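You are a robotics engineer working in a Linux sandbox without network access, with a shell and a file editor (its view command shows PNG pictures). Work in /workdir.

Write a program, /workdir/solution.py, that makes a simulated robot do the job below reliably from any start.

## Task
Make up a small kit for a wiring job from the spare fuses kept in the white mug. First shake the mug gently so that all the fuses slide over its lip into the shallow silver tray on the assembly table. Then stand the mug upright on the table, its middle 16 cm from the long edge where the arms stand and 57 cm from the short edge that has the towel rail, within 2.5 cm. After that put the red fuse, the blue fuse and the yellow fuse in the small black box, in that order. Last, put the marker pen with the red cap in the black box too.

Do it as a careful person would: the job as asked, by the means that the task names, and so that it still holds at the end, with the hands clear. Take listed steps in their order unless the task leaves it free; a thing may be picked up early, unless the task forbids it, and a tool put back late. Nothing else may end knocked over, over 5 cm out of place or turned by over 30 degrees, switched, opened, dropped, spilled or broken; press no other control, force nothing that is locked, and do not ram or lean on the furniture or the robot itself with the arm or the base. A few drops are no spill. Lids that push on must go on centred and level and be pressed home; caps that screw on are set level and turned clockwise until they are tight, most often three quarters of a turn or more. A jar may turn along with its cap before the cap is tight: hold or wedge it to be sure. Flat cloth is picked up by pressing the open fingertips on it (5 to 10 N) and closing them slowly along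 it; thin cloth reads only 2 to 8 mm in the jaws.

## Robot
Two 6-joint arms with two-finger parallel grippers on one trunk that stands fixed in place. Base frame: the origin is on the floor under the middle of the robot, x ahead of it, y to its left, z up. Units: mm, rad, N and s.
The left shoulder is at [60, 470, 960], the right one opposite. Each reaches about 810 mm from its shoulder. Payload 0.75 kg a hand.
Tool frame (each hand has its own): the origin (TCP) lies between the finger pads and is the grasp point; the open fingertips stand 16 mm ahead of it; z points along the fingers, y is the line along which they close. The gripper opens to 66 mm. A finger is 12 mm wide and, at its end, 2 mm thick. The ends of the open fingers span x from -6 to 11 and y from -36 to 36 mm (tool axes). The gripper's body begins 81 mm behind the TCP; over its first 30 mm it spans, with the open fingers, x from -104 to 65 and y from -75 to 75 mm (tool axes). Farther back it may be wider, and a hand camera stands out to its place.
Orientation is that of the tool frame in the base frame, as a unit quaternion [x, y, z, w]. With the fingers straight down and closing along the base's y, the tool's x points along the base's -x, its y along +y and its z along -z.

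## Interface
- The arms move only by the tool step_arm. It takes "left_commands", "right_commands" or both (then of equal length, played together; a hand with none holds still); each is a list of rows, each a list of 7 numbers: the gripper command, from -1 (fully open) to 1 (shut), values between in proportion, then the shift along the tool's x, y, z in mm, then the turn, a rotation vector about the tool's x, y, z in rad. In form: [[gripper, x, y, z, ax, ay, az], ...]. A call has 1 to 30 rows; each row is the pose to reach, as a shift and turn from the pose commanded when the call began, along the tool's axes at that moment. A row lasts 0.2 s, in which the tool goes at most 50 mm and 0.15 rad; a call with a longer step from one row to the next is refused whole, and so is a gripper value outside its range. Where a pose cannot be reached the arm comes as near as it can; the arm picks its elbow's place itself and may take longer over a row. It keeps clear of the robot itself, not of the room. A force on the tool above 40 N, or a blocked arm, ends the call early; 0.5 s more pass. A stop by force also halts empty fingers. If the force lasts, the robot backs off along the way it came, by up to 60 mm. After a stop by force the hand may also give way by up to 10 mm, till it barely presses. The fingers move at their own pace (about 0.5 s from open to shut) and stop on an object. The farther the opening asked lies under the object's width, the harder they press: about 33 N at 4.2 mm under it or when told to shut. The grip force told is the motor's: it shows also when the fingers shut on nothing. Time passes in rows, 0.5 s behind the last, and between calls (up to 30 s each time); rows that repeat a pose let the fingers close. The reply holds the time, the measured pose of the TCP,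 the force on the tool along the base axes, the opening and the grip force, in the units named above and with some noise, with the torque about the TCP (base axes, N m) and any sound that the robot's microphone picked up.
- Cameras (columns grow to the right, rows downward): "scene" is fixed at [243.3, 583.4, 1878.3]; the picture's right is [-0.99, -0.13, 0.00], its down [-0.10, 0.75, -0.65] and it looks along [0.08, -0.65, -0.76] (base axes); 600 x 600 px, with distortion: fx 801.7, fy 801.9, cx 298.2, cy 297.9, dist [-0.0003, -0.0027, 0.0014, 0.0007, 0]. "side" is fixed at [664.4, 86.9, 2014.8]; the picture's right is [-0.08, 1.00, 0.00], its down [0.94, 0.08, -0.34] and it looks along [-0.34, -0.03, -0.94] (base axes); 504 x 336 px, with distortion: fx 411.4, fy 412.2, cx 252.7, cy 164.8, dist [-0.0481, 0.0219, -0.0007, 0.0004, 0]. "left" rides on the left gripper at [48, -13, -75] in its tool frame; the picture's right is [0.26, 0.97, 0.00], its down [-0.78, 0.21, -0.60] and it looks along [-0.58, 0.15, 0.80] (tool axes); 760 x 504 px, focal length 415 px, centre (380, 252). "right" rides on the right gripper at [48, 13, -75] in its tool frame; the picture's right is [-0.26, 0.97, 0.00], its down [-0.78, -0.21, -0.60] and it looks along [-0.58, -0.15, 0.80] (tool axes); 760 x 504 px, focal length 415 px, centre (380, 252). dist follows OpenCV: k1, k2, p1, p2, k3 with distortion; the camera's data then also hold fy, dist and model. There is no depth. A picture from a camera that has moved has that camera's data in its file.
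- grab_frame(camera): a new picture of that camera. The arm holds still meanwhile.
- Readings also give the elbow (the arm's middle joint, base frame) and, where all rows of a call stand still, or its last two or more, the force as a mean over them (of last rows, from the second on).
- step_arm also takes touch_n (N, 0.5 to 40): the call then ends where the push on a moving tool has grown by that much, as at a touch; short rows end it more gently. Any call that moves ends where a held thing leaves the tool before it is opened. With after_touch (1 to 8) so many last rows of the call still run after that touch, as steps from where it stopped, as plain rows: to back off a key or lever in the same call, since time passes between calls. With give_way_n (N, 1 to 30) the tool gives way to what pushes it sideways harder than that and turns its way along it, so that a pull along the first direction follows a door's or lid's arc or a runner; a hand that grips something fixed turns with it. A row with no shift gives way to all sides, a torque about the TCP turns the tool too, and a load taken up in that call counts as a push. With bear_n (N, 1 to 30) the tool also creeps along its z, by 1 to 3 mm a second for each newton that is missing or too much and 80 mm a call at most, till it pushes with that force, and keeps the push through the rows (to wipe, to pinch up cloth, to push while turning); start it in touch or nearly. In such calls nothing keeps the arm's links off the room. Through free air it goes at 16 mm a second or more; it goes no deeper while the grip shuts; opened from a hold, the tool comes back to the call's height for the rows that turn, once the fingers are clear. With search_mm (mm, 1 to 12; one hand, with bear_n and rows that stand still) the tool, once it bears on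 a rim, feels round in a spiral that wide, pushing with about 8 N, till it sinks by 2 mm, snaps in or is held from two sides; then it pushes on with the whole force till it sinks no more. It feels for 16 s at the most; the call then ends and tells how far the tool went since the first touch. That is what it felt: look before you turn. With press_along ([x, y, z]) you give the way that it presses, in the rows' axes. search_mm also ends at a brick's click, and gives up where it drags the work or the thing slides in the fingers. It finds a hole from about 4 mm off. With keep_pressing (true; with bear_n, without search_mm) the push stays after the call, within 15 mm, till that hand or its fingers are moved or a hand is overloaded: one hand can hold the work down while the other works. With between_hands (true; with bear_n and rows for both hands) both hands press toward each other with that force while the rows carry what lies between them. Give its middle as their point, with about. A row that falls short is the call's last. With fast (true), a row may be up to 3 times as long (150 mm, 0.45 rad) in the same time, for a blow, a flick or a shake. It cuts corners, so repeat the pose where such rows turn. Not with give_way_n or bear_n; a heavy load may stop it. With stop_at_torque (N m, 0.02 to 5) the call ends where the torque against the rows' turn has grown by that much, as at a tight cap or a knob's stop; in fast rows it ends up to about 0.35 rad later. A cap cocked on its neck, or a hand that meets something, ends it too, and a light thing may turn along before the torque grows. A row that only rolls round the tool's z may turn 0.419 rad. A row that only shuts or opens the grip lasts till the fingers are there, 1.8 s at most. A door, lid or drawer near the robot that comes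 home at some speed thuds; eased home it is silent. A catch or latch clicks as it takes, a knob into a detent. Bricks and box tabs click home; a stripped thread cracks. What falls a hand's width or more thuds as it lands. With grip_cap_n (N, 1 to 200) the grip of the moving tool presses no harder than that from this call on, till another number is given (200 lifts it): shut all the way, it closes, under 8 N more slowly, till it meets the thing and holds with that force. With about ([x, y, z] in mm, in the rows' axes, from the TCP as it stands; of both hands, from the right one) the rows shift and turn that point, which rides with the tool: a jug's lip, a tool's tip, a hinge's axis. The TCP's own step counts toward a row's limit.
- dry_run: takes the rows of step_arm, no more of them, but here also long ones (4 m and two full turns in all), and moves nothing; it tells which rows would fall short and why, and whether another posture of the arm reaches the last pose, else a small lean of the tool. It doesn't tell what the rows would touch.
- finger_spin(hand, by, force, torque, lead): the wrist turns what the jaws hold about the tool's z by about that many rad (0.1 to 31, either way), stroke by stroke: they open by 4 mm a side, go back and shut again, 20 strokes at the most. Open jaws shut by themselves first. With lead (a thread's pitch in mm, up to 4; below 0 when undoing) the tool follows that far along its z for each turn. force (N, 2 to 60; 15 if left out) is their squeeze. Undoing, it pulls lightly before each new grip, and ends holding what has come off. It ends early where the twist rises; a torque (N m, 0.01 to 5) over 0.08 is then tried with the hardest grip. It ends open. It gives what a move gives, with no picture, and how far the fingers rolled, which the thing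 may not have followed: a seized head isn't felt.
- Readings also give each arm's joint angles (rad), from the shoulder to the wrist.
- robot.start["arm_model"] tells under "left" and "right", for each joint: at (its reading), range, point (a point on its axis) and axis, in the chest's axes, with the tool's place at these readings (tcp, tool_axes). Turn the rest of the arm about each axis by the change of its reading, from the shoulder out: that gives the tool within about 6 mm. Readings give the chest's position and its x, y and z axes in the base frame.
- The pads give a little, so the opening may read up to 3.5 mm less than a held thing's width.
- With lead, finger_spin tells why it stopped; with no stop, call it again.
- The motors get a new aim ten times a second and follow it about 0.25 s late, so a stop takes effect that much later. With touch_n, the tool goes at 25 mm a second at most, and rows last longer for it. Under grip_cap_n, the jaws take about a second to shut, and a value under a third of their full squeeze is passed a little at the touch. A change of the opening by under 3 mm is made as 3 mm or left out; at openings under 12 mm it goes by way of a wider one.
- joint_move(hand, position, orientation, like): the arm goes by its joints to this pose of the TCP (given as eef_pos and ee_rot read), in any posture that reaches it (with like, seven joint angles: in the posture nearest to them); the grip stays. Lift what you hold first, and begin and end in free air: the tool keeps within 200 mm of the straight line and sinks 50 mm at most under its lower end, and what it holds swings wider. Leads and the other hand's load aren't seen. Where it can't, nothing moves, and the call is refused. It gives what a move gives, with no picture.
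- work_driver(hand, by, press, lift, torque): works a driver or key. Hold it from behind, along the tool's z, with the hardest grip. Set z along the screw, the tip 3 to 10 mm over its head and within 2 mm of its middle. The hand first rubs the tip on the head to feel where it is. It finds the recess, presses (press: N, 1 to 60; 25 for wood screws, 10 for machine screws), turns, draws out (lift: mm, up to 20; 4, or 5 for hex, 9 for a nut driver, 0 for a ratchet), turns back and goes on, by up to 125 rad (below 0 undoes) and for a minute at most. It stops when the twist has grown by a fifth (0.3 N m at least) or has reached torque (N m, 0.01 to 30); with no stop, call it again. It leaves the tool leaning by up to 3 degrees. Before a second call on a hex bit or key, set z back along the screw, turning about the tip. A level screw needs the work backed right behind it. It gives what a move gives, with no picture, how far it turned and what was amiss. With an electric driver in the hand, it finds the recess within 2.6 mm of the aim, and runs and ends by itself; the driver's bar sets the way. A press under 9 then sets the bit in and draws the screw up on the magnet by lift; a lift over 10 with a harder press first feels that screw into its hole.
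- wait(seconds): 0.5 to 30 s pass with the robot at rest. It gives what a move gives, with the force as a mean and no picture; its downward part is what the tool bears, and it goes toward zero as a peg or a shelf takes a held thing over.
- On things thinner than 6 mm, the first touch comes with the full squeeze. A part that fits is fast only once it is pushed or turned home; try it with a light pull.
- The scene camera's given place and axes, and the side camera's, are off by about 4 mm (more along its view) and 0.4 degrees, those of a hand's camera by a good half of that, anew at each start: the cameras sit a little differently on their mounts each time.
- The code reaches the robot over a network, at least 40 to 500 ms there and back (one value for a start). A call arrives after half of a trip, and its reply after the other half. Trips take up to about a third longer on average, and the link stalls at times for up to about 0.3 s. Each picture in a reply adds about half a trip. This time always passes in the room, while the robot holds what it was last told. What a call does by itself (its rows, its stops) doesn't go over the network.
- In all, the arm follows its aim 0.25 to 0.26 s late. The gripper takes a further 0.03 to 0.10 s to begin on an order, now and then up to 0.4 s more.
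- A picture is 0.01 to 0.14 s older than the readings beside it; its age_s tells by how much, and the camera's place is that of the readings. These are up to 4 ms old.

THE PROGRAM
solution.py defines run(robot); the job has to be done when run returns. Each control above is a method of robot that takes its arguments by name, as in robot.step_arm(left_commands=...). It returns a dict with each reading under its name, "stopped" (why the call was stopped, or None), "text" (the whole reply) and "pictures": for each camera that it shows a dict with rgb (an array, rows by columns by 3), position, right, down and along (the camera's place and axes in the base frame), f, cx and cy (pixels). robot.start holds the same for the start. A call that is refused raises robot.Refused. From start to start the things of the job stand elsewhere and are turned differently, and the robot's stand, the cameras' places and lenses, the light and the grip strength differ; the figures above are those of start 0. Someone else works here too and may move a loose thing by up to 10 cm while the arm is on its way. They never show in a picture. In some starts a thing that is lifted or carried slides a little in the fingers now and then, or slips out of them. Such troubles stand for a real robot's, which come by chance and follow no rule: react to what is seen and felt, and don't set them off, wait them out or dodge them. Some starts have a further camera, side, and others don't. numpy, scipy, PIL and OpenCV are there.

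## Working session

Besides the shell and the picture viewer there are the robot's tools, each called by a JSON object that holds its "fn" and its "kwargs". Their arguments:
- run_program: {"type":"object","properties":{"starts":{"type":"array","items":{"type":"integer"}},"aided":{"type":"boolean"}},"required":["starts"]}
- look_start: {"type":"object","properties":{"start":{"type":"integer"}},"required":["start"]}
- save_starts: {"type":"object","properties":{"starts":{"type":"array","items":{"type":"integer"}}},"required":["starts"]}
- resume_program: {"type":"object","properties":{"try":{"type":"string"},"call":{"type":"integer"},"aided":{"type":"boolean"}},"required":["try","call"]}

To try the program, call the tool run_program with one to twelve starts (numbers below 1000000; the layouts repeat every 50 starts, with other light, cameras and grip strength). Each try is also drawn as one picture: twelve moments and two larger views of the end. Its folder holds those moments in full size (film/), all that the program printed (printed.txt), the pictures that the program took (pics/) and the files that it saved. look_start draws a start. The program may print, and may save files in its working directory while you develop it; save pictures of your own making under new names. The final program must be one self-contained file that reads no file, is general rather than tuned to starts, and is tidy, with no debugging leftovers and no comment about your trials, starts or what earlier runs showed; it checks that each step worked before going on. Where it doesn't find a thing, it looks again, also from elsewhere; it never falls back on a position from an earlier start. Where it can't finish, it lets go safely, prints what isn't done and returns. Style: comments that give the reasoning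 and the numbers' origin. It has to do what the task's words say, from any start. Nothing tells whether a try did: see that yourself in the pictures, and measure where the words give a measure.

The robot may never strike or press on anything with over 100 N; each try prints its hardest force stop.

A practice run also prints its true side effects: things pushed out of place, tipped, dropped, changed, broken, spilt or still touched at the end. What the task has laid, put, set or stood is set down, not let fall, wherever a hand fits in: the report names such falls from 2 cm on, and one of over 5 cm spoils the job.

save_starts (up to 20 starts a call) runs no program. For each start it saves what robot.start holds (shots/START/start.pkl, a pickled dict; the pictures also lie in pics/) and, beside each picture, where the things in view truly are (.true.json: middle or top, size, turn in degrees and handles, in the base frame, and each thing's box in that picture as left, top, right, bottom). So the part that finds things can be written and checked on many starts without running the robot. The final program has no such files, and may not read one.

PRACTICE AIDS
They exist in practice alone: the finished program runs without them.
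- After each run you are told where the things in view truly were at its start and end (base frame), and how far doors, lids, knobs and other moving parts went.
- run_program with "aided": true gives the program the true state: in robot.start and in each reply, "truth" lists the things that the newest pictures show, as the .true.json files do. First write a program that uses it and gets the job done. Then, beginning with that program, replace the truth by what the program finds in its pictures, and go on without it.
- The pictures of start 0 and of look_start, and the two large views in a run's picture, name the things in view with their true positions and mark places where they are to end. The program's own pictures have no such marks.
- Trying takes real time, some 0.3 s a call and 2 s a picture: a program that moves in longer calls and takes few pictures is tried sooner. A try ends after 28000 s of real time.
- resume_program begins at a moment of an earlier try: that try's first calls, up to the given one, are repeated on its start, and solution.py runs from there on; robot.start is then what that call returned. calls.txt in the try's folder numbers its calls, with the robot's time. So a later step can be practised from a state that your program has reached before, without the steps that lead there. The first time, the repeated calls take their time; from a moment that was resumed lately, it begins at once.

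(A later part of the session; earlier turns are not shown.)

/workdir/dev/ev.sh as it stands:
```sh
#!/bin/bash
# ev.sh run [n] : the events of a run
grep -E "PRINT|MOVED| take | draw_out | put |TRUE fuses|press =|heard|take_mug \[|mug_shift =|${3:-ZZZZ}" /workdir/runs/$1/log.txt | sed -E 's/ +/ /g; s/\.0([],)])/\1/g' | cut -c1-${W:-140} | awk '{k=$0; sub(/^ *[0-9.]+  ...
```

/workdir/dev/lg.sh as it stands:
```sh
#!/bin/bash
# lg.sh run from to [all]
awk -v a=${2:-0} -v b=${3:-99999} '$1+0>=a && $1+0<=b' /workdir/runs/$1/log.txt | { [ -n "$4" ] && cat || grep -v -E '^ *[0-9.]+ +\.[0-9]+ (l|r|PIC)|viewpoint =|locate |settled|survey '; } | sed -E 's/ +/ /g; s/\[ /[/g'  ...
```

```bash
cd /workdir && W=170 dev/lg.sh 028_start44 0 260
```

```text
 0.0 get_bearings 
 3.4 #1 search mug [370.2 178.7 920. ] h 55 tilt [0. 0.] q 0.66 seen 0.90 ERR [-10.8 -1.3 0.5] yaw -124.7 ttilt 0 2.0s
 3.4 #2 search tray [372.5 -15.4 920. ] h 87 tilt [0. 0.] q 0.79 seen 0.77 ERR [-8.5 -2.4 0. ] yaw 0.1 ttilt 0 1.2s
 3.4 #3 search box [346.7 -312.2 920. ] h 100 tilt [0. 0.] q 0.80 seen 0.87 ERR [-7.3 -4.2 0.5] yaw 0.2 ttilt 0 0.9s
 3.4 #4 search pen [245.3 -41.2 929. ] h 306 tilt [0. 0.] q 0.82 seen 1.00 ERR [-10.7 -1.2 0. ] yaw 0.7 ttilt 0 1.4s
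 14.2 #5 search corner [231.1 722.5 919.6] h 2 tilt [0.6 -0.8] q 0.83 seen 0.87 ERR [11.1 -27.5 -0.4] yaw 2.4 ttilt 0 0.6s
 18.6 #6 refine corner [225. 739.1 920.8] h 4 tilt [0.3 -3.5] q 0.84 seen 0.66 ERR [5. -10.9 0.8] yaw 4.4 ttilt 0 0.5s
 18.6 get_bearings = True 
 18.6 pour 
 18.6 mug_shift 
 23.4 #7 search mug [369.7 179.1 920. ] h 177 tilt [0. 0.] q 0.66 seen 0.90 ERR [-11.3 -0.9 0.5] yaw -3.3 ttilt 0 2.1s
 23.4 #8 search tray [372.5 -15.4 920. ] h 87 tilt [0. 0.] q 0.79 seen 0.77 ERR [-8.5 -2.4 0. ] yaw 0.1 ttilt 0 1.1s
 23.4 mug_shift = [0.4 -0.4 0. ] 
 23.4 take_mug [0.4 -0.4 0. ]
 23.4 handle = Plan(5.5 at [409.6 239.1 977.4] h -35 p 46 open 28) 
 23.4 pour = [] 2.5 
 23.4 mug_cost = 10.9 
 23.4 handle = Plan(385.1 at [409.6 239.1 977.4] h -35 p 46 open 28) 
 23.4 pour = [] 623.7 
 23.4 mug_cost = 2702.8 
 32.2 #9 search mug [376.7 184. 920.4] h 186 tilt [-4.6 2.6] q 0.79 seen 0.90 ERR [-4.3 4. 0.9] yaw 5.6 ttilt 0 1.6s
 32.2 handle = Plan(0.0 at [304.9 178.7 977.4] h -84 p 30 open 28) 
 32.2 steer left mug Plan(0.0 at [304.9 178.7 977.4] h -84 p 30 open 28) 80 40
 41.8 #10 refine mug [396. 190.4 938.8] h 185 tilt [-4.5 3.6] q 0.90 seen 0.39 ERR [15. 10.4 19.3] yaw 4.9 ttilt 0 1.1s
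 46.2 #11 refine mug [393.4 189.5 937.4] h 185 tilt [-4.4 2.9] q 0.92 seen 0.39 ERR [12.4 9.5 17.9] yaw 4.6 ttilt 0 1.1s
 46.2 steer = [321.5 185.4 994.4] [] 
 46.2 PRINT Setback: the mug has been moved
 46.2 recover 
 54.1 pour 
 54.1 mug_shift 
 58.2 #12 search mug [370.9 178.3 920. ] h 110 tilt [0. 0.] q 0.67 seen 0.90 ERR [-10.1 -1.7 0.5] yaw -69.8 ttilt 0 2.1s
 58.2 #13 search tray [372.5 -15.4 920. ] h 87 tilt [0. 0.] q 0.78 seen 0.77 ERR [-8.5 -2.4 0. ] yaw 0.2 ttilt 0 1.3s
 58.2 mug_shift = [-0.7 0.4 0. ] 
 58.2 take_mug [-0.7 0.4 0. ]
 58.2 handle = Plan(0.0 at [299. 174.3 977. ] h -85 p 30 open 28) 
 58.2 pour = [] 2.9 
 58.2 mug_cost = 2.9 
 58.2 handle = Plan(0.0 at [299.3 170.8 977. ] h -265 p 30 open 28) 
 58.2 pour = [] 7.5 
 58.2 mug_cost = 7.5 
 69.2 #14 search mug [376.4 183.9 920.3] h 186 tilt [-4.7 2.4] q 0.80 seen 0.90 ERR [-4.6 3.9 0.8] yaw 5.8 ttilt 0 1.4s
 69.2 handle = Plan(0.4 at [304.6 178.4 977.3] h -84 p 30 open 28) 
 69.2 steer left mug Plan(0.4 at [304.6 178.4 977.3] h -84 p 30 open 28) 80 40
 78.6 #15 refine mug [396.2 190.7 937. ] h 186 tilt [-5.1 3. ] q 0.90 seen 0.39 ERR [15.2 10.7 17.5] yaw 6.2 ttilt 0 1.1s
 83.0 #16 refine mug [393.2 189.6 936.8] h 186 tilt [-4.8 3. ] q 0.91 seen 0.39 ERR [12.2 9.6 17.3] yaw 5.6 ttilt 0 1.0s
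 83.0 steer = [321.4 184.2 993.8] [] 
 83.0 PRINT Setback: the mug has been moved
 83.0 recover 
 91.0 pour 
 91.0 mug_shift 
 95.1 #17 search mug [371. 178.3 920. ] h 110 tilt [0. 0.] q 0.66 seen 0.90 ERR [-10. -1.7 0.5] yaw -69.8 ttilt 0 1.9s
 95.1 #18 search tray [372.5 -15.4 920. ] h 87 tilt [0. 0.] q 0.78 seen 0.77 ERR [-8.5 -2.4 0. ] yaw 0.1 ttilt 0 1.2s
 95.1 mug_shift = [-0.8 0.4 0. ] 
 95.1 take_mug [-0.8 0.4 0. ]
 95.1 handle = Plan(0.0 at [299.1 173. 977. ] h -84 p 30 open 28) 
 95.1 pour = [] 2.9 
 95.1 mug_cost = 2.9 
 95.1 handle = Plan(0.0 at [299.5 169.5 977. ] h -264 p 30 open 28) 
 95.1 pour = [] 7.5 
 95.1 mug_cost = 7.5 
 105.6 #19 search mug [375.8 183.8 919.4] h 185 tilt [-4.8 2.2] q 0.79 seen 0.90 ERR [-5.2 3.8 -0.1] yaw 4.9 ttilt 0 1.3s
 105.6 handle = Plan(0.7 at [303.9 179.6 976.2] h -85 p 24 open 28) 
 105.6 steer left mug Plan(0.7 at [303.9 179.6 976.2] h -85 p 24 open 28) 80 40
 115.1 #20 refine mug [397.9 193.7 937.7] h 185 tilt [-5.2 3.1] q 0.86 seen 0.37 ERR [16.9 13.7 18.2] yaw 4.5 ttilt 0 0.9s
 115.1 PRINT Setback: the mug isn't where it was
 115.1 recover 
 121.8 pour 
 121.8 mug_shift 
 126.1 #21 search mug [370.9 178.5 920. ] h 110 tilt [0. 0.] q 0.66 seen 0.90 ERR [-10.1 -1.5 0.5] yaw -69.6 ttilt 0 1.2s
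 126.1 #22 search tray [372.5 -15.4 920. ] h 87 tilt [0. 0.] q 0.79 seen 0.77 ERR [-8.5 -2.4 0. ] yaw 0.1 ttilt 0 0.7s
 126.1 mug_shift = [-0.7 0.2 0. ] 
 126.1 take_mug [-0.7 0.2 0. ]
 126.1 handle = Plan(0.0 at [299. 174.1 977. ] h -85 p 30 open 28) 
 126.1 pour = [] 2.9 
 126.1 mug_cost = 2.9 
 126.1 handle = Plan(0.0 at [299.3 170.7 977. ] h -265 p 30 open 28) 
 126.1 pour = [] 7.5 
 126.1 mug_cost = 7.5 
 135.9 #23 search mug [378. 182. 920.6] h 188 tilt [-5.1 2.1] q 0.84 seen 0.90 ERR [-3. 2. 1.1] yaw 8.3 ttilt 0 1.5s
 135.9 handle = Plan(0.2 at [306.5 173.4 977.6] h -82 p 30 open 28) 
 135.9 steer left mug Plan(0.2 at [306.5 173.4 977.6] h -82 p 30 open 28) 80 40
 144.8 #24 refine mug [394.8 190.6 936.4] h 185 tilt [-4.9 2.7] q 0.89 seen 0.40 ERR [13.8 10.6 16.9] yaw 5.4 ttilt 0 0.9s
 148.7 #25 refine mug [393.8 189.9 937. ] h 186 tilt [-4.9 3.1] q 0.89 seen 0.38 ERR [12.8 9.9 17.5] yaw 5.9 ttilt 0 0.9s
 148.7 steer = [322. 184.3 994. ] [] 
 148.7 PRINT Setback: the mug has been moved
 148.7 recover 
 156.4 pour 
 156.4 mug_shift 
 160.6 #26 search mug [369.8 179.1 920. ] h 177 tilt [0. 0.] q 0.67 seen 0.90 ERR [-11.2 -0.9 0.5] yaw -3.0 ttilt 0 2.1s
 160.6 #27 search tray [372.4 -15.3 920. ] h 87 tilt [0. 0.] q 0.78 seen 0.77 ERR [-8.6 -2.3 0. ] yaw 0.3 ttilt 0 0.9s
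 160.6 mug_shift = [0.4 -0.4 0. ] 
 160.6 take_mug [0.4 -0.4 0. ]
 160.6 handle = Plan(0.0 at [298. 173.5 977. ] h -84 p 30 open 28) 
 160.6 pour = [] 2.9 
 160.6 mug_cost = 2.9 
 160.6 handle = Plan(0.0 at [298.3 170.1 977. ] h -264 p 30 open 28) 
 160.6 pour = [] 7.5 
 160.6 mug_cost = 7.5 
 171.1 #28 search mug [375.2 183.2 920. ] h 185 tilt [-4.7 2.3] q 0.78 seen 0.90 ERR [-5.8 3.2 0.5] yaw 4.9 ttilt 0 1.4s
 171.1 handle = Plan(2.8 at [303.3 178.5 977.5] h -85 p 46 open 28) 
 171.1 steer left mug Plan(2.8 at [303.3 178.5 977.5] h -85 p 46 open 28) 80 40
 179.8 #29 refine mug [387. 186.2 930.4] h 190 tilt [-6. 1.7] q 0.90 seen 0.48 ERR [6. 6.2 10.9] yaw 10.3 ttilt 0 1.0s
 184.2 #30 refine mug [385.5 186.6 930.6] h 189 tilt [-5.9 1.9] q 0.86 seen 0.41 ERR [4.5 6.6 11.1] yaw 9.4 ttilt 0 0.9s
 184.2 steer = [314.3 176.2 988.1] [] 
 196.4 press = -0.3 | off [0.4 -0.5 0.1]
 198.3 PRINT Setback: the fingers missed the handle
 198.3 recover 
 205.3 pour 
 205.3 mug_shift 
 209.1 MOVED mug [362.0, 180.0, 967.0] -180.0 -> [362.0, 161.0, 967.0] -154.0 0
 209.1 #31 search mug [368.5 168.1 920. ] h 216 tilt [0. 0.] q 0.70 seen 0.90 ERR [-10.6 -1.2 0.5] yaw 9.9 ttilt 0 1.7s
 209.1 #32 search tray [372.5 -15.3 920. ] h 87 tilt [0. 0.] q 0.79 seen 0.77 ERR [-8.5 -2.3 0. ] yaw 0.1 ttilt 0 0.8s
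 209.1 mug_shift = [1.7 10.6 0. ] 
 209.1 take_mug [1.7 10.6 0. ]
 209.1 handle = Plan(0.0 at [297.2 158.1 977. ] h -81 p 30 open 28) 
 209.1 pour = [] 2.9 
 209.1 mug_cost = 3.0 
 209.1 handle = Plan(0.0 at [297.7 154.6 977. ] h -261 p 30 open 28) 
 209.1 pour = [] 8.2 
 209.1 mug_cost = 8.3 
 219.4 #33 search mug [379.1 172.9 924.7] h 215 tilt [-5.3 2.7] q 0.86 seen 0.90 ERR [0. 3.6 5.2] yaw 9.2 ttilt 0 1.4s
 219.4 handle = Plan(7.3 at [319.5 132.5 982.1] h -55 p 46 open 28) 
 219.4 steer left mug Plan(7.3 at [319.5 132.5 982.1] h -55 p 46 open 28) 80 40
 227.2 #34 refine mug [378.5 179.3 925.5] h 216 tilt [-5.4 4. ] q 0.84 seen 0.64 ERR [-0.5 10. 6. ] yaw 9.8 ttilt 0 1.2s
 231.4 #35 refine mug [379.7 179.1 925.9] h 214 tilt [-5.2 3.9] q 0.87 seen 0.39 ERR [0.6 9.8 6.4] yaw 8.3 ttilt 0 0.9s
 231.4 steer = [319.4 139.8 983.3] [] 
 243.5 press = 1.1 | off [-0.5 0.8 0.6]
 249.0 check_grip left _
 249.0 #36 refine mug [378.1 178.5 975.2] h -145 tilt [-7.9 7.2] q 0.83 seen 0.18 ERR [-4.5 13.6 17.7] yaw -0.5 ttilt 12 1.2s
 249.0 LOAD mug [360.5 165.6 1013.7] tilt 10.7 true(last pic) {'centre': [367.0, 154.0, 1005.0], 'tilt': 12, 'yaw': -145.0}
 249.0 swing_mug left [413.7 211.7 0.6 0. 0. ] 12
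 253.0 LOAD mug [365.1 177.4 1028.7] tilt 0.5 true(last pic) {'centre': [367.0, 154.0, 1005.0], 'tilt': 12, 'yaw': -145.0}
 253.0 take_mug = left 
 253.0 LOAD mug [365.1 177.4 1028.7] tilt 0.5 true(last pic) {'centre': [367.0, 154.0, 1005.0], 'tilt': 12, 'yaw': -145.0}
 253.0 pour = [] 3.2 
 253.0 swing_mug left [348.1 -25.8 0.8 0. 1.5] 12
 258.5 LOAD mug [311.2 -60.3 1039.1] tilt 82.9 true(last pic) {'centre': [367.0, 154.0, 1005.0], 'tilt': 12, 'yaw': -145.0}
 258.5 #37 tray_stays True seen 0.50 drop 0.05 true mug [299.0, -76.0, 1022.0] 85 read [311.2 -60.3 1039.1] fuses [[279.0, -106.0, 994.0], [280.0, -82.0, 989.0]]
 258.5 swing_mug left [346.7 -53.8 0.8 0. 1.7] 4
```

```bash
cd /workdir && W=190 dev/lg.sh 028_start36 350 385 all; echo; echo ======; W=190 dev/lg.sh 028_start49 470 530 all
```

```text
 350.4 .152 r 5 [397.2 -321.8 999.8] F [2. -1. 6.] w 31.3 16.5 J [5 171 138] 
 350.4 .153 PIC right
 350.4 #51 refine box [401.8 -301.6 906.6] h 161 tilt [2.3 0. ] q 0.87 seen 0.38 ERR [-1.2 2.4 -12.9] yaw -3.6 ttilt 0 0.5s
 350.4 steer = [395.5 -319. 934.3] [] 
 352.7 .154 r 3 [394.8 -318.7 991.7] F [2. 0. 6.] w 31.3 16.1 J [5 174 136] 
 353.9 .155 r 3 [395.9 -318.3 987.1] F [2. 2. 7.] w 31.3 16.0 J [6 175 134] 
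 355.2 .156 r 3 [395.7 -319.4 980.2] F [1. 1. 6.] w 31.3 15.8 J [6 177 131] 
 356.7 .157 r 4 [395.6 -319.1 971.7] F [1. -0. 6.] w 31.3 15.8 J [7 179 128] 
 357.9 .158 r 3 [395.5 -319. 964.5] F [1. 1. 6.] w 31.3 16.3 J [8 180 127] 
 359.2 .159 r 3 [395.7 -319.2 960. ] F [2. 1. 6.] w 31.3 16.0 J [8 182 125] 
 360.6 .160 r 4 [396.2 -319.1 955.1] F [3. 1. 15.] w 31.3 16.3 J [8 183 122] 
 361.7 .161 r 2 [396.5 -319.1 953.7] F [0. 0. 16.] w 31.3 16.2 J [8 183 122] 
 363.7 .162 r 4 [396.5 -320. 946.9] F [0. -1. 16.] w 31.3 15.0 J [9 184 120] 
 365.1 .163 r 4 [397.2 -319.8 943. ] F [-1. -1. 24.] w 31.3 15.0 J [10 185 118] 
 366.2 .164 r 2 [397.4 -319.3 941.7] F [1. -2. 26.] w 31.3 15.3 J [10 186 118] 
 367.6 .165 r 4 [397.1 -319.3 940.8] F [-3. -0. 2.] w 31.3 15.7 J [9 186 117] stopped in row 4 (right hand): the force on the tool passed ['stops so far: 1, the hardest at 40 N']
 367.6 PRINT Setback: the right arm was stopped: stopped in row 4 (right hand): the force on the tool passed its limit at 40 N (the readings are from after the stop); the commanded pose is n
 367.6 recover 
 369.1 .166 l 4 [297.9 472. 1164. ] F [0. -0. -0.] w 33.6 0.1 J [-35 158 190] ['stops so far: 1, the hardest at 40 N']
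 370.6 .167 r 4 [397.3 -319.2 941.3] F [-6. -2. -2.] w 31.3 15.3 J [9 186 117] ['stops so far: 1, the hardest at 40 N']
 374.6 .168 r 17 [398.2 -319.2 1021.8] F [2. 0. -8.] w 31.3 15.0 J [4 166 144] ['stops so far: 1, the hardest at 40 N']
 375.7 .169 r 2 [396.3 -319.8 1026.3] F [2. -1. -8.] w 31.3 15.2 J [3 164 146] ['stops so far: 1, the hardest at 40 N']
 375.7 box_up blue fuse
 375.7 put right box
 375.7 locate right box
 375.7 viewpoint = Plan(0.6 at [388.8 -290.6 1077.4] h 26 p 72 open 66) 
 378.0 .170 r 8 [388.2 -291.3 1080.7] F [-15. -9. -9.] w 31.3 15.3 J [27 118 200] ['stops so far: 1, the hardest at 40 N']
 378.0 .171 PIC right
 378.0 #52 search box [399.9 -301.9 916. ] h 162 tilt [1.6 -1.4] q 0.95 seen 0.52 ERR [-4.1 1.1 -3.5] yaw -3.4 ttilt 0 0.6s
 378.0 drop = Plan(4.2 at [375.3 -273.8 942.2] h -229 p 60 open 39) 
 378.0 steer right box Plan(4.2 at [375.3 -273.8 942.2] h -229 p 60 open 39) 91.0 65.0

======
 472.3 .210 r 15 [421.2 -327.8 1066.4] F [8. 4. -2.] w 15.7 20.7 J [10 144 162] 
 473.5 .211 r 3 [422. -328.6 1054.3] F [16. 7. 5.] w 15.7 20.6 J [10 148 157] 
 473.5 .212 PIC right
 473.5 check_grip right _
 473.5 #69 refine pen [424.7 -333.8 1047. ] h -74 tilt [-14.2 4.1] q 0.92 seen 0.61 ERR [2.7 2.2 2. ] yaw -1.6 ttilt 12 0.5s
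 473.5 LOAD pen [424.7 -333.8 1047. ] tilt 12.4 true(last pic) {'centre': [422.0, -336.0, 1045.0], 'tilt': 12, 'yaw': -72.0}
 473.5 #70 refine box [420.9 -331.3 916.7] h 65 tilt [1.8 -1.2] q 0.91 seen 0.34 ERR [2.9 -0.3 -2.8] yaw -0.9 ttilt 0 0.5s
 476.7 .213 r 5 [417.6 -325.5 1027.8] F [15. 8. 5.] w 15.7 21.1 J [9 158 149] 
 476.7 .214 PIC right
 476.7 check_grip right _
 476.7 #71 refine pen [420.2 -331.1 1021.2] h -74 tilt [-14.6 4.1] q 0.95 seen 0.60 ERR [2.2 1.9 2.2] yaw -1.9 ttilt 12 0.5s
 476.7 LOAD pen [420.2 -331.1 1021.2] tilt 12.9 true(last pic) {'centre': [418.0, -333.0, 1019.0], 'tilt': 12, 'yaw': -72.0}
 476.7 #72 refine box [420.5 -330.2 916.3] h 66 tilt [1.8 -1.6] q 0.92 seen 0.32 ERR [2.5 0.8 -3.2] yaw -0.1 ttilt 0 0.5s
 476.7 steer = [417.8 -324.7 961.2] [] 
 479.5 .215 r 3 [417.4 -323.4 1022.2] F [12. 8. 4.] w 15.7 20.4 J [9 160 146] 
 481.4 .216 r 6 [417.5 -324.5 1013.9] F [2. 0. 7.] w 15.7 20.6 J [9 162 143] 
 482.6 .217 r 3 [418.3 -325. 1006.7] F [-4. -3. 1.] w 15.7 21.0 J [11 163 142] 
 484.2 .218 r 5 [417.4 -325.3 1002.7] F [15. 7. 3.] w 15.7 21.1 J [10 165 140] 
 486.1 .219 r 6 [417.1 -323.4 998.2] F [3. 0. 6.] w 15.7 20.5 J [10 166 138] 
 487.5 .220 r 4 [417. -323. 988.8] F [0. 1. 6.] w 15.7 21.8 J [11 169 135] 
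 488.8 .221 r 3 [418.2 -325.4 982.9] F [0. 2. 6.] w 15.7 21.0 J [12 170 134] 
 490.0 .222 r 3 [417.5 -326.2 977. ] F [2. 1. 6.] w 15.7 21.3 J [12 171 132] 
 491.4 .223 r 4 [418.8 -324.9 974. ] F [1. 1. 10.] w 15.7 21.2 J [12 172 130] 
 492.4 .224 r 2 [418.3 -324.7 971.8] F [2. -0. 10.] w 15.7 21.0 J [12 173 130] 
 493.9 .225 r 4 [420.1 -323.5 971. ] F [5. 3. 23.] w 15.7 21.4 J [12 173 128] 
 494.9 .226 r 2 [420.8 -323. 970.2] F [4. 4. 24.] w 15.7 20.1 J [12 174 127] 
 496.0 .227 r 2 [420.6 -322.6 968.8] F [4. 2. 23.] w 15.7 20.4 J [12 174 127] 
 497.6 .228 r 5 [421.2 -322.8 966.3] F [8. 5. 34.] w 15.7 21.2 J [12 175 125] 
 498.7 .229 r 2 [422.2 -321.9 966.9] F [-3. -0. 2.] w 15.4 20.9 J [12 175 125] stopped in row 2 (right hand): the force on the tool passed ['stops so far: 1, the hardest at 40 N']
 498.7 PRINT Setback: the right arm was stopped: stopped in row 2 (right hand): the force on the tool passed its limit at 40 N (the readings are from after the stop); the commanded pose is n
 498.7 recover 
 500.1 .230 l 4 [294.5 469.2 1165.4] F [-0. 0. 0.] w 66.1 0.1 J [-37 158 190] ['stops so far: 1, the hardest at 40 N']
 501.6 .231 r 4 [422.3 -322. 967.1] F [1. 1. 2.] w 15.4 21.4 J [12 175 125] ['stops so far: 1, the hardest at 40 N']
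 505.6 .232 r 17 [421.6 -322.2 1048.5] F [0. 0. -9.] w 15.4 20.6 J [9 152 152] ['stops so far: 1, the hardest at 40 N']
 507.1 .233 r 4 [419.4 -326.1 1054.6] F [-14. -6. -8.] w 15.4 20.9 J [9 150 157] ['stops so far: 1, the hardest at 40 N']
 507.1 box_up pen
 507.1 put right box
 507.1 locate right box
 507.1 viewpoint = Plan(0.9 at [415.7 -314.4 1086.8] h -9 p 72 open 66) 
 511.2 .234 r 17 [415.2 -314.2 1089.8] F [-17. -6. -11.] w 15.4 20.8 J [30 110 201] ['stops so far: 1, the hardest at 40 N']
 511.2 .235 PIC right
 511.2 #73 search box [422.9 -330.5 913. ] h 63 tilt [0.2 1.3] q 0.93 seen 0.34 ERR [4.9 0.5 -6.5] yaw -2.8 ttilt 0 0.6s
 511.2 drop = Plan(34.5 at [424.5 -332.9 959.8] h -75 p 78 open 23) 
 511.2 steer right box Plan(34.5 at [424.5 -332.9 959.8] h -75 p 78 open 23) 91.0 65.0
 515.4 .236 r 12 [423.8 -333.1 1062.6] F [16. 7. 5.] w 15.4 21.0 J [14 140 168] ['stops so far: 1, the hardest at 40 N']
 516.6 .237 r 3 [424.7 -333.5 1052.6] F [15. 8. 6.] w 15.4 21.1 J [14 143 164] ['stops so far: 1, the hardest at 40 N']
 516.6 .238 PIC right
 516.6 check_grip right _
 516.6 #74 refine pen [423.5 -332.3 1044.7] h 107 tilt [-20. -13.2] q 0.93 seen 0.60 ERR [-1.5 1.7 -3.3] yaw 1.4 ttilt 19 0.5s
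 516.6 LOAD pen [423.5 -332.3 1044.7] tilt 23.0 true(last pic) {'centre': [425.0, -334.0, 1048.0], 'tilt': 19, 'yaw': 106.0}
 516.6 #75 refine box [420.3 -330.4 912.5] h 66 tilt [-0.5 -1.6] q 0.95 seen 0.32 ERR [2.3 0.6 -7. ] yaw -0.1 ttilt 0 0.3s
 519.6 .239 r 5 [421.6 -332.1 1021. ] F [17. 7. 3.] w 15.4 21.0 J [12 154 151] ['stops so far: 1, the hardest at 40 N']
 519.6 .240 PIC right
 519.6 check_grip right _
 519.6 #76 refine pen [419.7 -329.6 1013.8] h 109 tilt [-8.7 -10.6] q 0.94 seen 0.61 ERR [-1.3 1.4 -3.2] yaw 0.6 ttilt 8 0.4s
 519.6 LOAD pen [419.7 -329.6 1013.8] tilt 11.6 true(last pic) {'centre': [421.0, -331.0, 1017.0], 'tilt': 8, 'yaw': 108.0}
 519.6 #77 refine box [419.6 -330.2 913.3] h 66 tilt [-1.1 -1.7] q 0.94 seen 0.31 ERR [1.6 0.8 -6.2] yaw -0.2 ttilt 0 0.3s
 519.6 steer = [421.4 -332.6 958.8] [] 
 522.0 .241 r 3 [421.2 -333.7 1015.4] F [16. 5. 4.] w 15.4 21.4 J [12 157 149] ['stops so far: 1, the hardest at 40 N']
 523.9 .242 r 6 [420.5 -332.4 1008.1] F [-2. -1. 4.] w 15.4 20.5 J [13 159 147] ['stops so far: 1, the hardest at 40 N']
 525.1 .243 r 3 [420.5 -331.4 1001.4] F [2. 1. 6.] w 15.4 20.9 J [13 160 145] ['stops so far: 1, the hardest at 40 N']
 526.3 .244 r 3 [422.2 -331.5 995.6] F [1. 2. 6.] w 15.4 20.8 J [14 162 142] ['stops so far: 1, the hardest at 40 N']
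 527.5 .245 r 3 [420.3 -333.1 987.2] F [2. 2. 6.] w 15.4 21.4 J [14 164 140] ['stops so far: 1, the hardest at 40 N']
 528.9 .246 r 3 [421.6 -332.9 982.5] F [1. 2. 6.] w 15.4 21.0 J [14 165 138] ['stops so far: 1, the hardest at 40 N']
```

```bash
cd /workdir && W=170 dev/ev.sh 028_start49 60 "drop =|grasp ="; ls runs/028_start49 runs/028_start49/film; cat dev/fm.py
```

```text
 22.7 mug_shift = [-0.4 -0.1 0. ] 
 22.7 take_mug [-0.4 -0.1 0. ]
 52.1 press = 0.1 | off [1.2 0.2 0.6]
 109.1 press = 9.9 | off [-0.6 1.4 13.6]
 120.4 TRUE fuses [([473, -89, 938], 133, 90), ([486, -104, 938], -96, 90), ([485, -63, 938], -43, 90)]
 133.7 mug_shift = [-1.7 -5.9 0. ] 
 144.1 grasp = Plan(2.2 at [456.7 -87.8 945.5] h -182 p 70 open 24) 
 144.1 grasp = Plan(94.2 at [455.7 -80.6 943.5] h -210 p 50 open 32) 
 144.1 take right red fuse Plan(2.2 at [456.7 -87.8 945.5] h -182 p 70 open 24)
 178.7 press = 1.7 | off [3.3 4. 4.7]
 185.6 put right box
 185.6 drop = Plan(9.3 at [ 413.5 -320.9 951.2] h -233 p 90 open 15) 
 213.0 press = 1.1 | off [-1. 2.2 1.1]
 226.5 TRUE fuses [([419, -326, 938], -135, 90), ([489, -104, 938], 148, 90), ([485, -63, 938], -32, 90)]
 236.9 grasp = Plan(2.0 at [ 479.2 -103.8 941.2] h -185 p 70 open 24) 
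 236.9 grasp = Plan(113.8 at [488.7 -98.7 942.5] h -60 p 40 open 48) 
 236.9 take right blue fuse Plan(2.0 at [ 479.2 -103.8 941.2] h -185 p 70 open 24)
 271.5 press = 2.3 | off [1.5 2.6 2.6]
 278.6 put right box
 278.6 drop = Plan(9.9 at [ 391.5 -342.4 948.9] h -263 p 90 open 15) 
 307.2 press = 0.1 | off [0.3 0.1 0.1]
 320.5 TRUE fuses [([420, -328, 938], 32, 90), ([393, -350, 938], 32, 90), ([485, -62, 938], -52, 90)]
 337.1 grasp = Plan(1.4 at [484.7 -62.2 942.4] h -101 p 60 open 32) 
 337.1 grasp = Plan(99.1 at [486.3 -53.4 945.3] h -52 p 50 open 32) 
 337.1 take right yellow fuse Plan(1.4 at [484.7 -62.2 942.4] h -101 p 60 open 32)
 363.9 press = 0.7 | off [ 0.1 -0.3 0.7]
 371.6 put right box
 371.6 drop = Plan(10.4 at [ 430.9 -365.9 945.3] h -84 p 60 open 15) 
 401.4 press = 5.5 | off [3. 0.6 7.3]
 414.9 TRUE fuses [([421, -328, 938], 85, 90), ([394, -350, 938], 85, 90), ([433, -361, 940], 98, 90)]
 443.2 grasp = Plan(0.0 at [ 304.9 -109.7 935.6] h 88 p 90 open 34) 
 443.2 take right pen Plan(0.0 at [ 304.9 -109.7 935.6] h 88 p 90 open 34)
 462.2 press = 1.5 | off [-0.5 -1.4 2.4]
 468.6 put right box
 468.6 drop = Plan(28.3 at [ 420.9 -327.1 962. ] h -252 p 77 open 24) 
 498.7 PRINT Setback: the right arm was stopped: stopped in row 2 (right hand): the force on the tool passed its limit at 40 N (the readings are from after the stop); the
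 507.1 put right box
 511.2 drop = Plan(34.5 at [ 424.5 -332.9 959.8] h -75 p 78 open 23) 
 536.8 press = 12.7 | off [ 2.7 1.1 13.6]
 549.0 TRUE fuses [([425, -325, 939], -142, 110), ([394, -350, 938], 131, 90), ([436, -360, 940], 97, 90)]
 560.6 mug_shift = [-1.5 -5.3 0. ] 
 566.6 PRINT All done.
 566.6 PRINT RESULT mug axis [1.8 2. ] cpu 159
runs/028_start49:
calls.txt
f001.jpg
f002.jpg
f003.jpg
f004.jpg
f005.jpg
f006.jpg
f007.jpg
f008.jpg
f009.jpg
f010.jpg
f011.jpg
f012.jpg
f013.jpg
f014.jpg
f015.jpg
f016.jpg
f017.jpg
f018.jpg
f019.jpg
f020.jpg
f021.jpg
f022.jpg
f023.jpg
f024.jpg
f025.jpg
f026.jpg
f027.jpg
f028.jpg
f029.jpg
f030.jpg
f031.jpg
f032.jpg
f033.jpg
f034.jpg
f035.jpg
f036.jpg
f037.jpg
f038.jpg
f039.jpg
f040.jpg
f041.jpg
f042.jpg
f043.jpg
f044.jpg
f045.jpg
f046.jpg
f047.jpg
f048.jpg
f049.jpg
f050.jpg
f051.jpg
f052.jpg
f053.jpg
f054.jpg
f055.jpg
f056.jpg
f057.jpg
f058.jpg
f059.jpg
f060.jpg
f061.jpg
f062.jpg
f063.jpg
f064.jpg
f065.jpg
f066.jpg
f067.jpg
f068.jpg
f069.jpg
f070.jpg
f071.jpg
f072.jpg
f073.jpg
f074.jpg
f075.jpg
f076.jpg
f077.jpg
f078.jpg
f079.jpg
f080.jpg
f081.jpg
f082.jpg
f083.jpg
film
film.png
fits.pkl
log.txt
pics
printed.txt
solution.py

runs/028_start49/film:
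00_0s.png
01_23s.png
02_48s.png
03_70s.png
04_83s.png
05_111s.png
06_172s.png
07_215s.png
08_287s.png
09_369s.png
10_522s.png
11_567s.png
import sys,cv2,numpy as np
# fm.py cols scale run n n n ... [run n ...]   (n:z = zoom x2 round the fit)
cols,sc=int(sys.argv[1]),float(sys.argv[2]); ims=[]
for a in sys.argv[3:]:
    if 'start' in a: run=a; continue
    im=cv2.imread(f'/workdir/runs/{run}/f{int(a.split(":")[0]):03d}.jpg')
    if ':' in a:
        g=(im[...,1]>200)&(im[...,0]<90)&(im[...,2]<90); g[:30]=0; ys,xs=np.nonzero(g); c=np.clip([int(np.median(xs)),int(np.median(ys))],[190,126],[im.shape[1]-190,im.shape[0]-126]) if len(xs) else (380,252)
        top=im[:28,:400].copy(); im=cv2.resize(im[c[1]-126:c[1]+126,c[0]-190:c[0]+190],None,fx=2,fy=2,interpolation=cv2.INTER_CUBIC); im[:28,:400]=top
    ims.append(cv2.resize(im,None,fx=sc*min(1,504/im.shape[0]),fy=sc*min(1,504/im.shape[0]),interpolation=cv2.INTER_AREA))
H=max(i.shape[0] for i in ims);W=max(i.shape[1] for i in ims)
M=np.zeros((H*((len(ims)+cols-1)//cols),W*cols,3),np.uint8)
for k,i in enumerate(ims): M[k//cols*H:k//cols*H+i.shape[0],k%cols*W:k%cols*W+i.shape[1]]=i
cv2.imwrite('/workdir/v/a.png',M)
```

View /workdir/runs/028_start49/film.png

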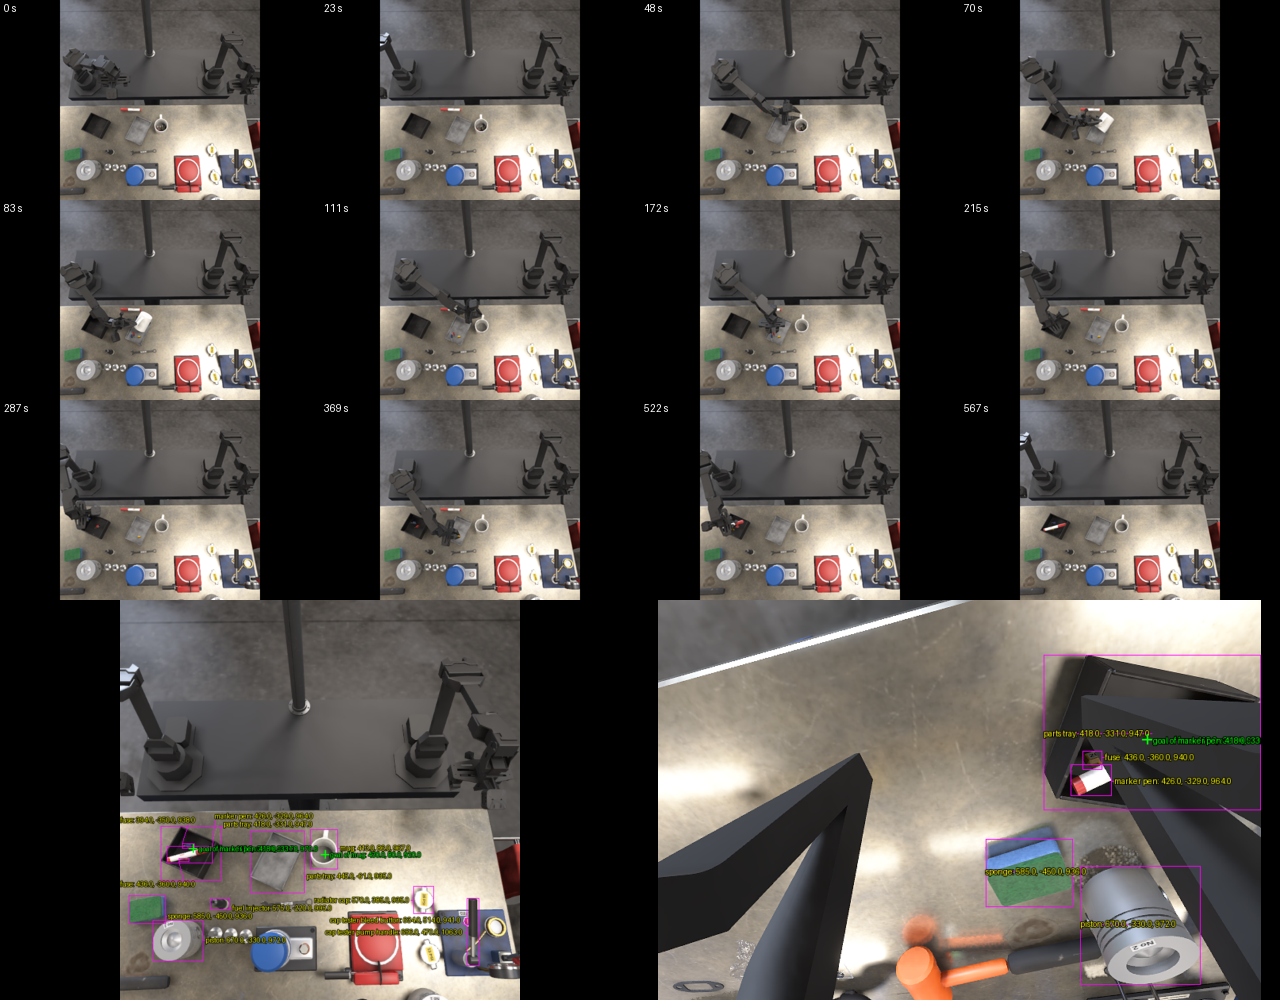

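```bash
cd /workdir && W=170 dev/ev.sh 028_start36 60 "drop =|grasp ="; W=170 dev/lg.sh 028_start36 318 351; W=170 dev/lg.sh 028_start44 184 199 all; python dev/fm.py 2 0.9 028_start36 50 51 028_start44 29 30
```

```text
 20.5 mug_shift = [-0.2 -0.7 0. ] 
 20.5 take_mug [-0.2 -0.7 0. ]
 51.0 press = -0.1 | off [-1. 0.6 -1.1]
 111.9 press = 6.8 | off [ 1.7 -2. 8.2]
 126.3 TRUE fuses [([388, -8, 928], -64, 180), ([434, -37, 928], -128, 0), ([357, 12, 940], -69, 90)]
 140.8 mug_shift = [-4.6 -3.1 0. ] 
 150.8 grasp = Plan(1.4 at [390.2 -18.5 939. ] h -68 p 60 open 48) 
 150.8 grasp = Plan(26.9 at [386.1 -5.3 939. ] h 57 p 60 open 37) 
 150.8 take right red fuse Plan(1.4 at [390.2 -18.5 939. ] h -68 p 60 open 48)
 185.6 press = 1.1 | off [0.2 0.3 1.1]
 193.8 put right box
 193.8 drop = Plan(3.7 at [ 405.5 -301.5 942.7] h -79 p 90 open 39) 
 199.8 MOVED tray [395, 5, 935] 102.0 -> [399, 8, 935] 102.0 0
 219.7 press = 1.7 | off [ 2.6 -1.5 2.2]
 232.9 TRUE fuses [([410, -304, 928], -74, 180), ([437, -34, 928], -128, 0), ([361, 15, 940], -69, 90)]
 243.7 grasp = Plan(11.2 at [437. -35.6 944.2] h -21 p 50 open 37) 
 243.7 grasp = Plan(57.6 at [442.2 -21.5 941.3] h 90 p 60 open 56) 
 243.7 draw_out right blue fuse Plan(0.8 at [444.7 -40. 951.5] h 18 p 60 open 0) [-19.2 23. 0. ]
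 279.0 press = 9.7 | off [ 2.6 1.8 11.4]
 293.9 TRUE fuses [([410, -304, 928], -74, 180), ([425, -13, 928], -129, 0), ([362, 16, 940], -69, 90)]
 300.9 grasp = Plan(1.4 at [423.3 -16. 939.1] h 46 p 70 open 48) 
 300.9 grasp = Plan(36.3 at [425.4 -6.6 936.2] h 81 p 60 open 48) 
 300.9 take right blue fuse Plan(1.4 at [423.3 -16. 939.1] h 46 p 70 open 48)
 329.4 press = 3.1 | off [0. 2.1 3.4]
 336.8 put right box
 336.8 drop = Plan(14.1 at [ 396.4 -324.3 936.9] h 70 p 90 open 39) 
 367.6 PRINT Setback: the right arm was stopped: stopped in row 4 (right hand): the force on the tool passed its limit at 40 N (the readings are from after the stop); the
 375.7 put right box
 378.0 drop = Plan(4.2 at [ 375.3 -273.8 942.2] h -229 p 60 open 39) 
 411.0 press = 5.8 | off [0.6 2.6 6.4]
 424.2 MOVED box [404, -303, 947] -15.0 -> [402, -297, 947] -18.0 0
 424.2 TRUE fuses [([412, -295, 928], -74, 180), ([375, -268, 928], -44, 0), ([363, 18, 940], -69, 90)]
 441.8 grasp = Plan(1.4 at [360.4 17.6 953.3] h -165 p 60 open 45) 
 441.8 grasp = Plan(21.6 at [372.9 29.2 953.3] h 50 p 60 open 37) 
 441.8 take right yellow fuse Plan(1.4 at [360.4 17.6 953.3] h -165 p 60 open 45)
 474.0 press = 2.1 | off [1.6 1.2 3.1]
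 481.4 put right box
 481.4 drop = Plan(7.5 at [ 408.4 -325.2 945.9] h -78 p 75 open 36) 
 514.6 press = 2.9 | off [ 1.4 -0.7 3.1]
 527.4 TRUE fuses [([413, -296, 928], -74, 180), ([376, -269, 928], -44, 0), ([412, -330, 928], 18, 0)]
 554.1 grasp = Plan(0.0 at [ 241.4 -117.5 938.3] h -244 p 90 open 34) 
 554.1 take right pen Plan(0.0 at [ 241.4 -117.5 938.3] h -244 p 90 open 34)
 573.4 press = 1.9 | off [-0.1 0.3 2.1]
 580.2 put right box
 580.2 drop = Plan(12.6 at [ 403.7 -298.4 957.1] h 20 p 79 open 24) 
 604.6 press = 1.4 | off [ 0.1 -0. 1.4]
 629.0 mug_shift = [-4.6 -3.1 0. ] 
 635.0 PRINT All done.
 635.0 PRINT RESULT mug axis [5.8 3. ] cpu 180
 320.2 #49 refine blue fuse [428. -14.9 931. ] h 46 tilt [-0.8 1. ] q 0.95 seen 0.84 ERR [-1.4 2.2 3.1] yaw -5.0 ttilt 0 0.7s
 320.2 steer = [422.9 -11.6 944.7] [] 
 329.4 press = 3.1 | off [0. 2.1 3.4]
 336.8 box_up = False 
 336.8 box_up blue fuse
 336.8 put right box
 336.8 drop = Plan(14.1 at [396.4 -324.3 936.9] h 70 p 90 open 39) 
 336.8 steer right box Plan(14.1 at [396.4 -324.3 936.9] h 70 p 90 open 39) 91.0 65.0
 347.6 #50 refine box [402.8 -303. 907.8] h 162 tilt [2.6 -0.5] q 0.87 seen 0.44 ERR [-0.2 1. -11.7] yaw -3.0 ttilt 0 0.5s
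 350.4 #51 refine box [401.8 -301.6 906.6] h 161 tilt [2.3 0. ] q 0.87 seen 0.38 ERR [-1.2 2.4 -12.9] yaw -3.6 ttilt 0 0.5s
 350.4 steer = [395.5 -319. 934.3] [] 
 184.2 .76 l 7 [310.6 202.2 1016. ] F [2. 2. 6.] w 28.1 0.0 J [-26 219 83] 
 184.2 .77 PIC left
 184.2 #30 refine mug [385.5 186.6 930.6] h 189 tilt [-5.9 1.9] q 0.86 seen 0.41 ERR [4.5 6.6 11.1] yaw 9.4 ttilt 0 0.9s
 184.2 steer = [314.3 176.2 988.1] [] 
 187.6 .78 l 3 [308.1 198.3 1009.6] F [-3. 4. 4.] w 28.1 0.0 J [-24 219 82] 
 189.3 .79 l 4 [313.1 193.4 1007.8] F [-10. 7. -2.] w 28.1 0.1 J [-22 218 81] 
 191.2 .80 l 5 [312.8 189.6 1002.3] F [2. 0. 6.] w 28.1 0.1 J [-21 220 78] 
 192.9 .81 l 4 [312.3 184.8 996.8] F [-10. 8. -2.] w 28.1 0.0 J [-19 219 77] 
 194.5 .82 l 3 [313.9 180.8 993.6] F [-10. 8. -0.] w 28.1 0.1 J [-18 219 74] 
 196.4 .83 l 5 [314.7 175.7 988.2] F [1. 0. 7.] w 28.1 0.0 J [-16 219 72] 
 196.4 press = -0.3 | off [0.4 -0.5 0.1]
 198.3 .84 l 4 [313.8 175.2 987.4] F [1. 2. 5.] w 0.0 25.8 J [-16 219 72] 
 198.3 PRINT Setback: the fingers missed the handle
 198.3 recover 
```

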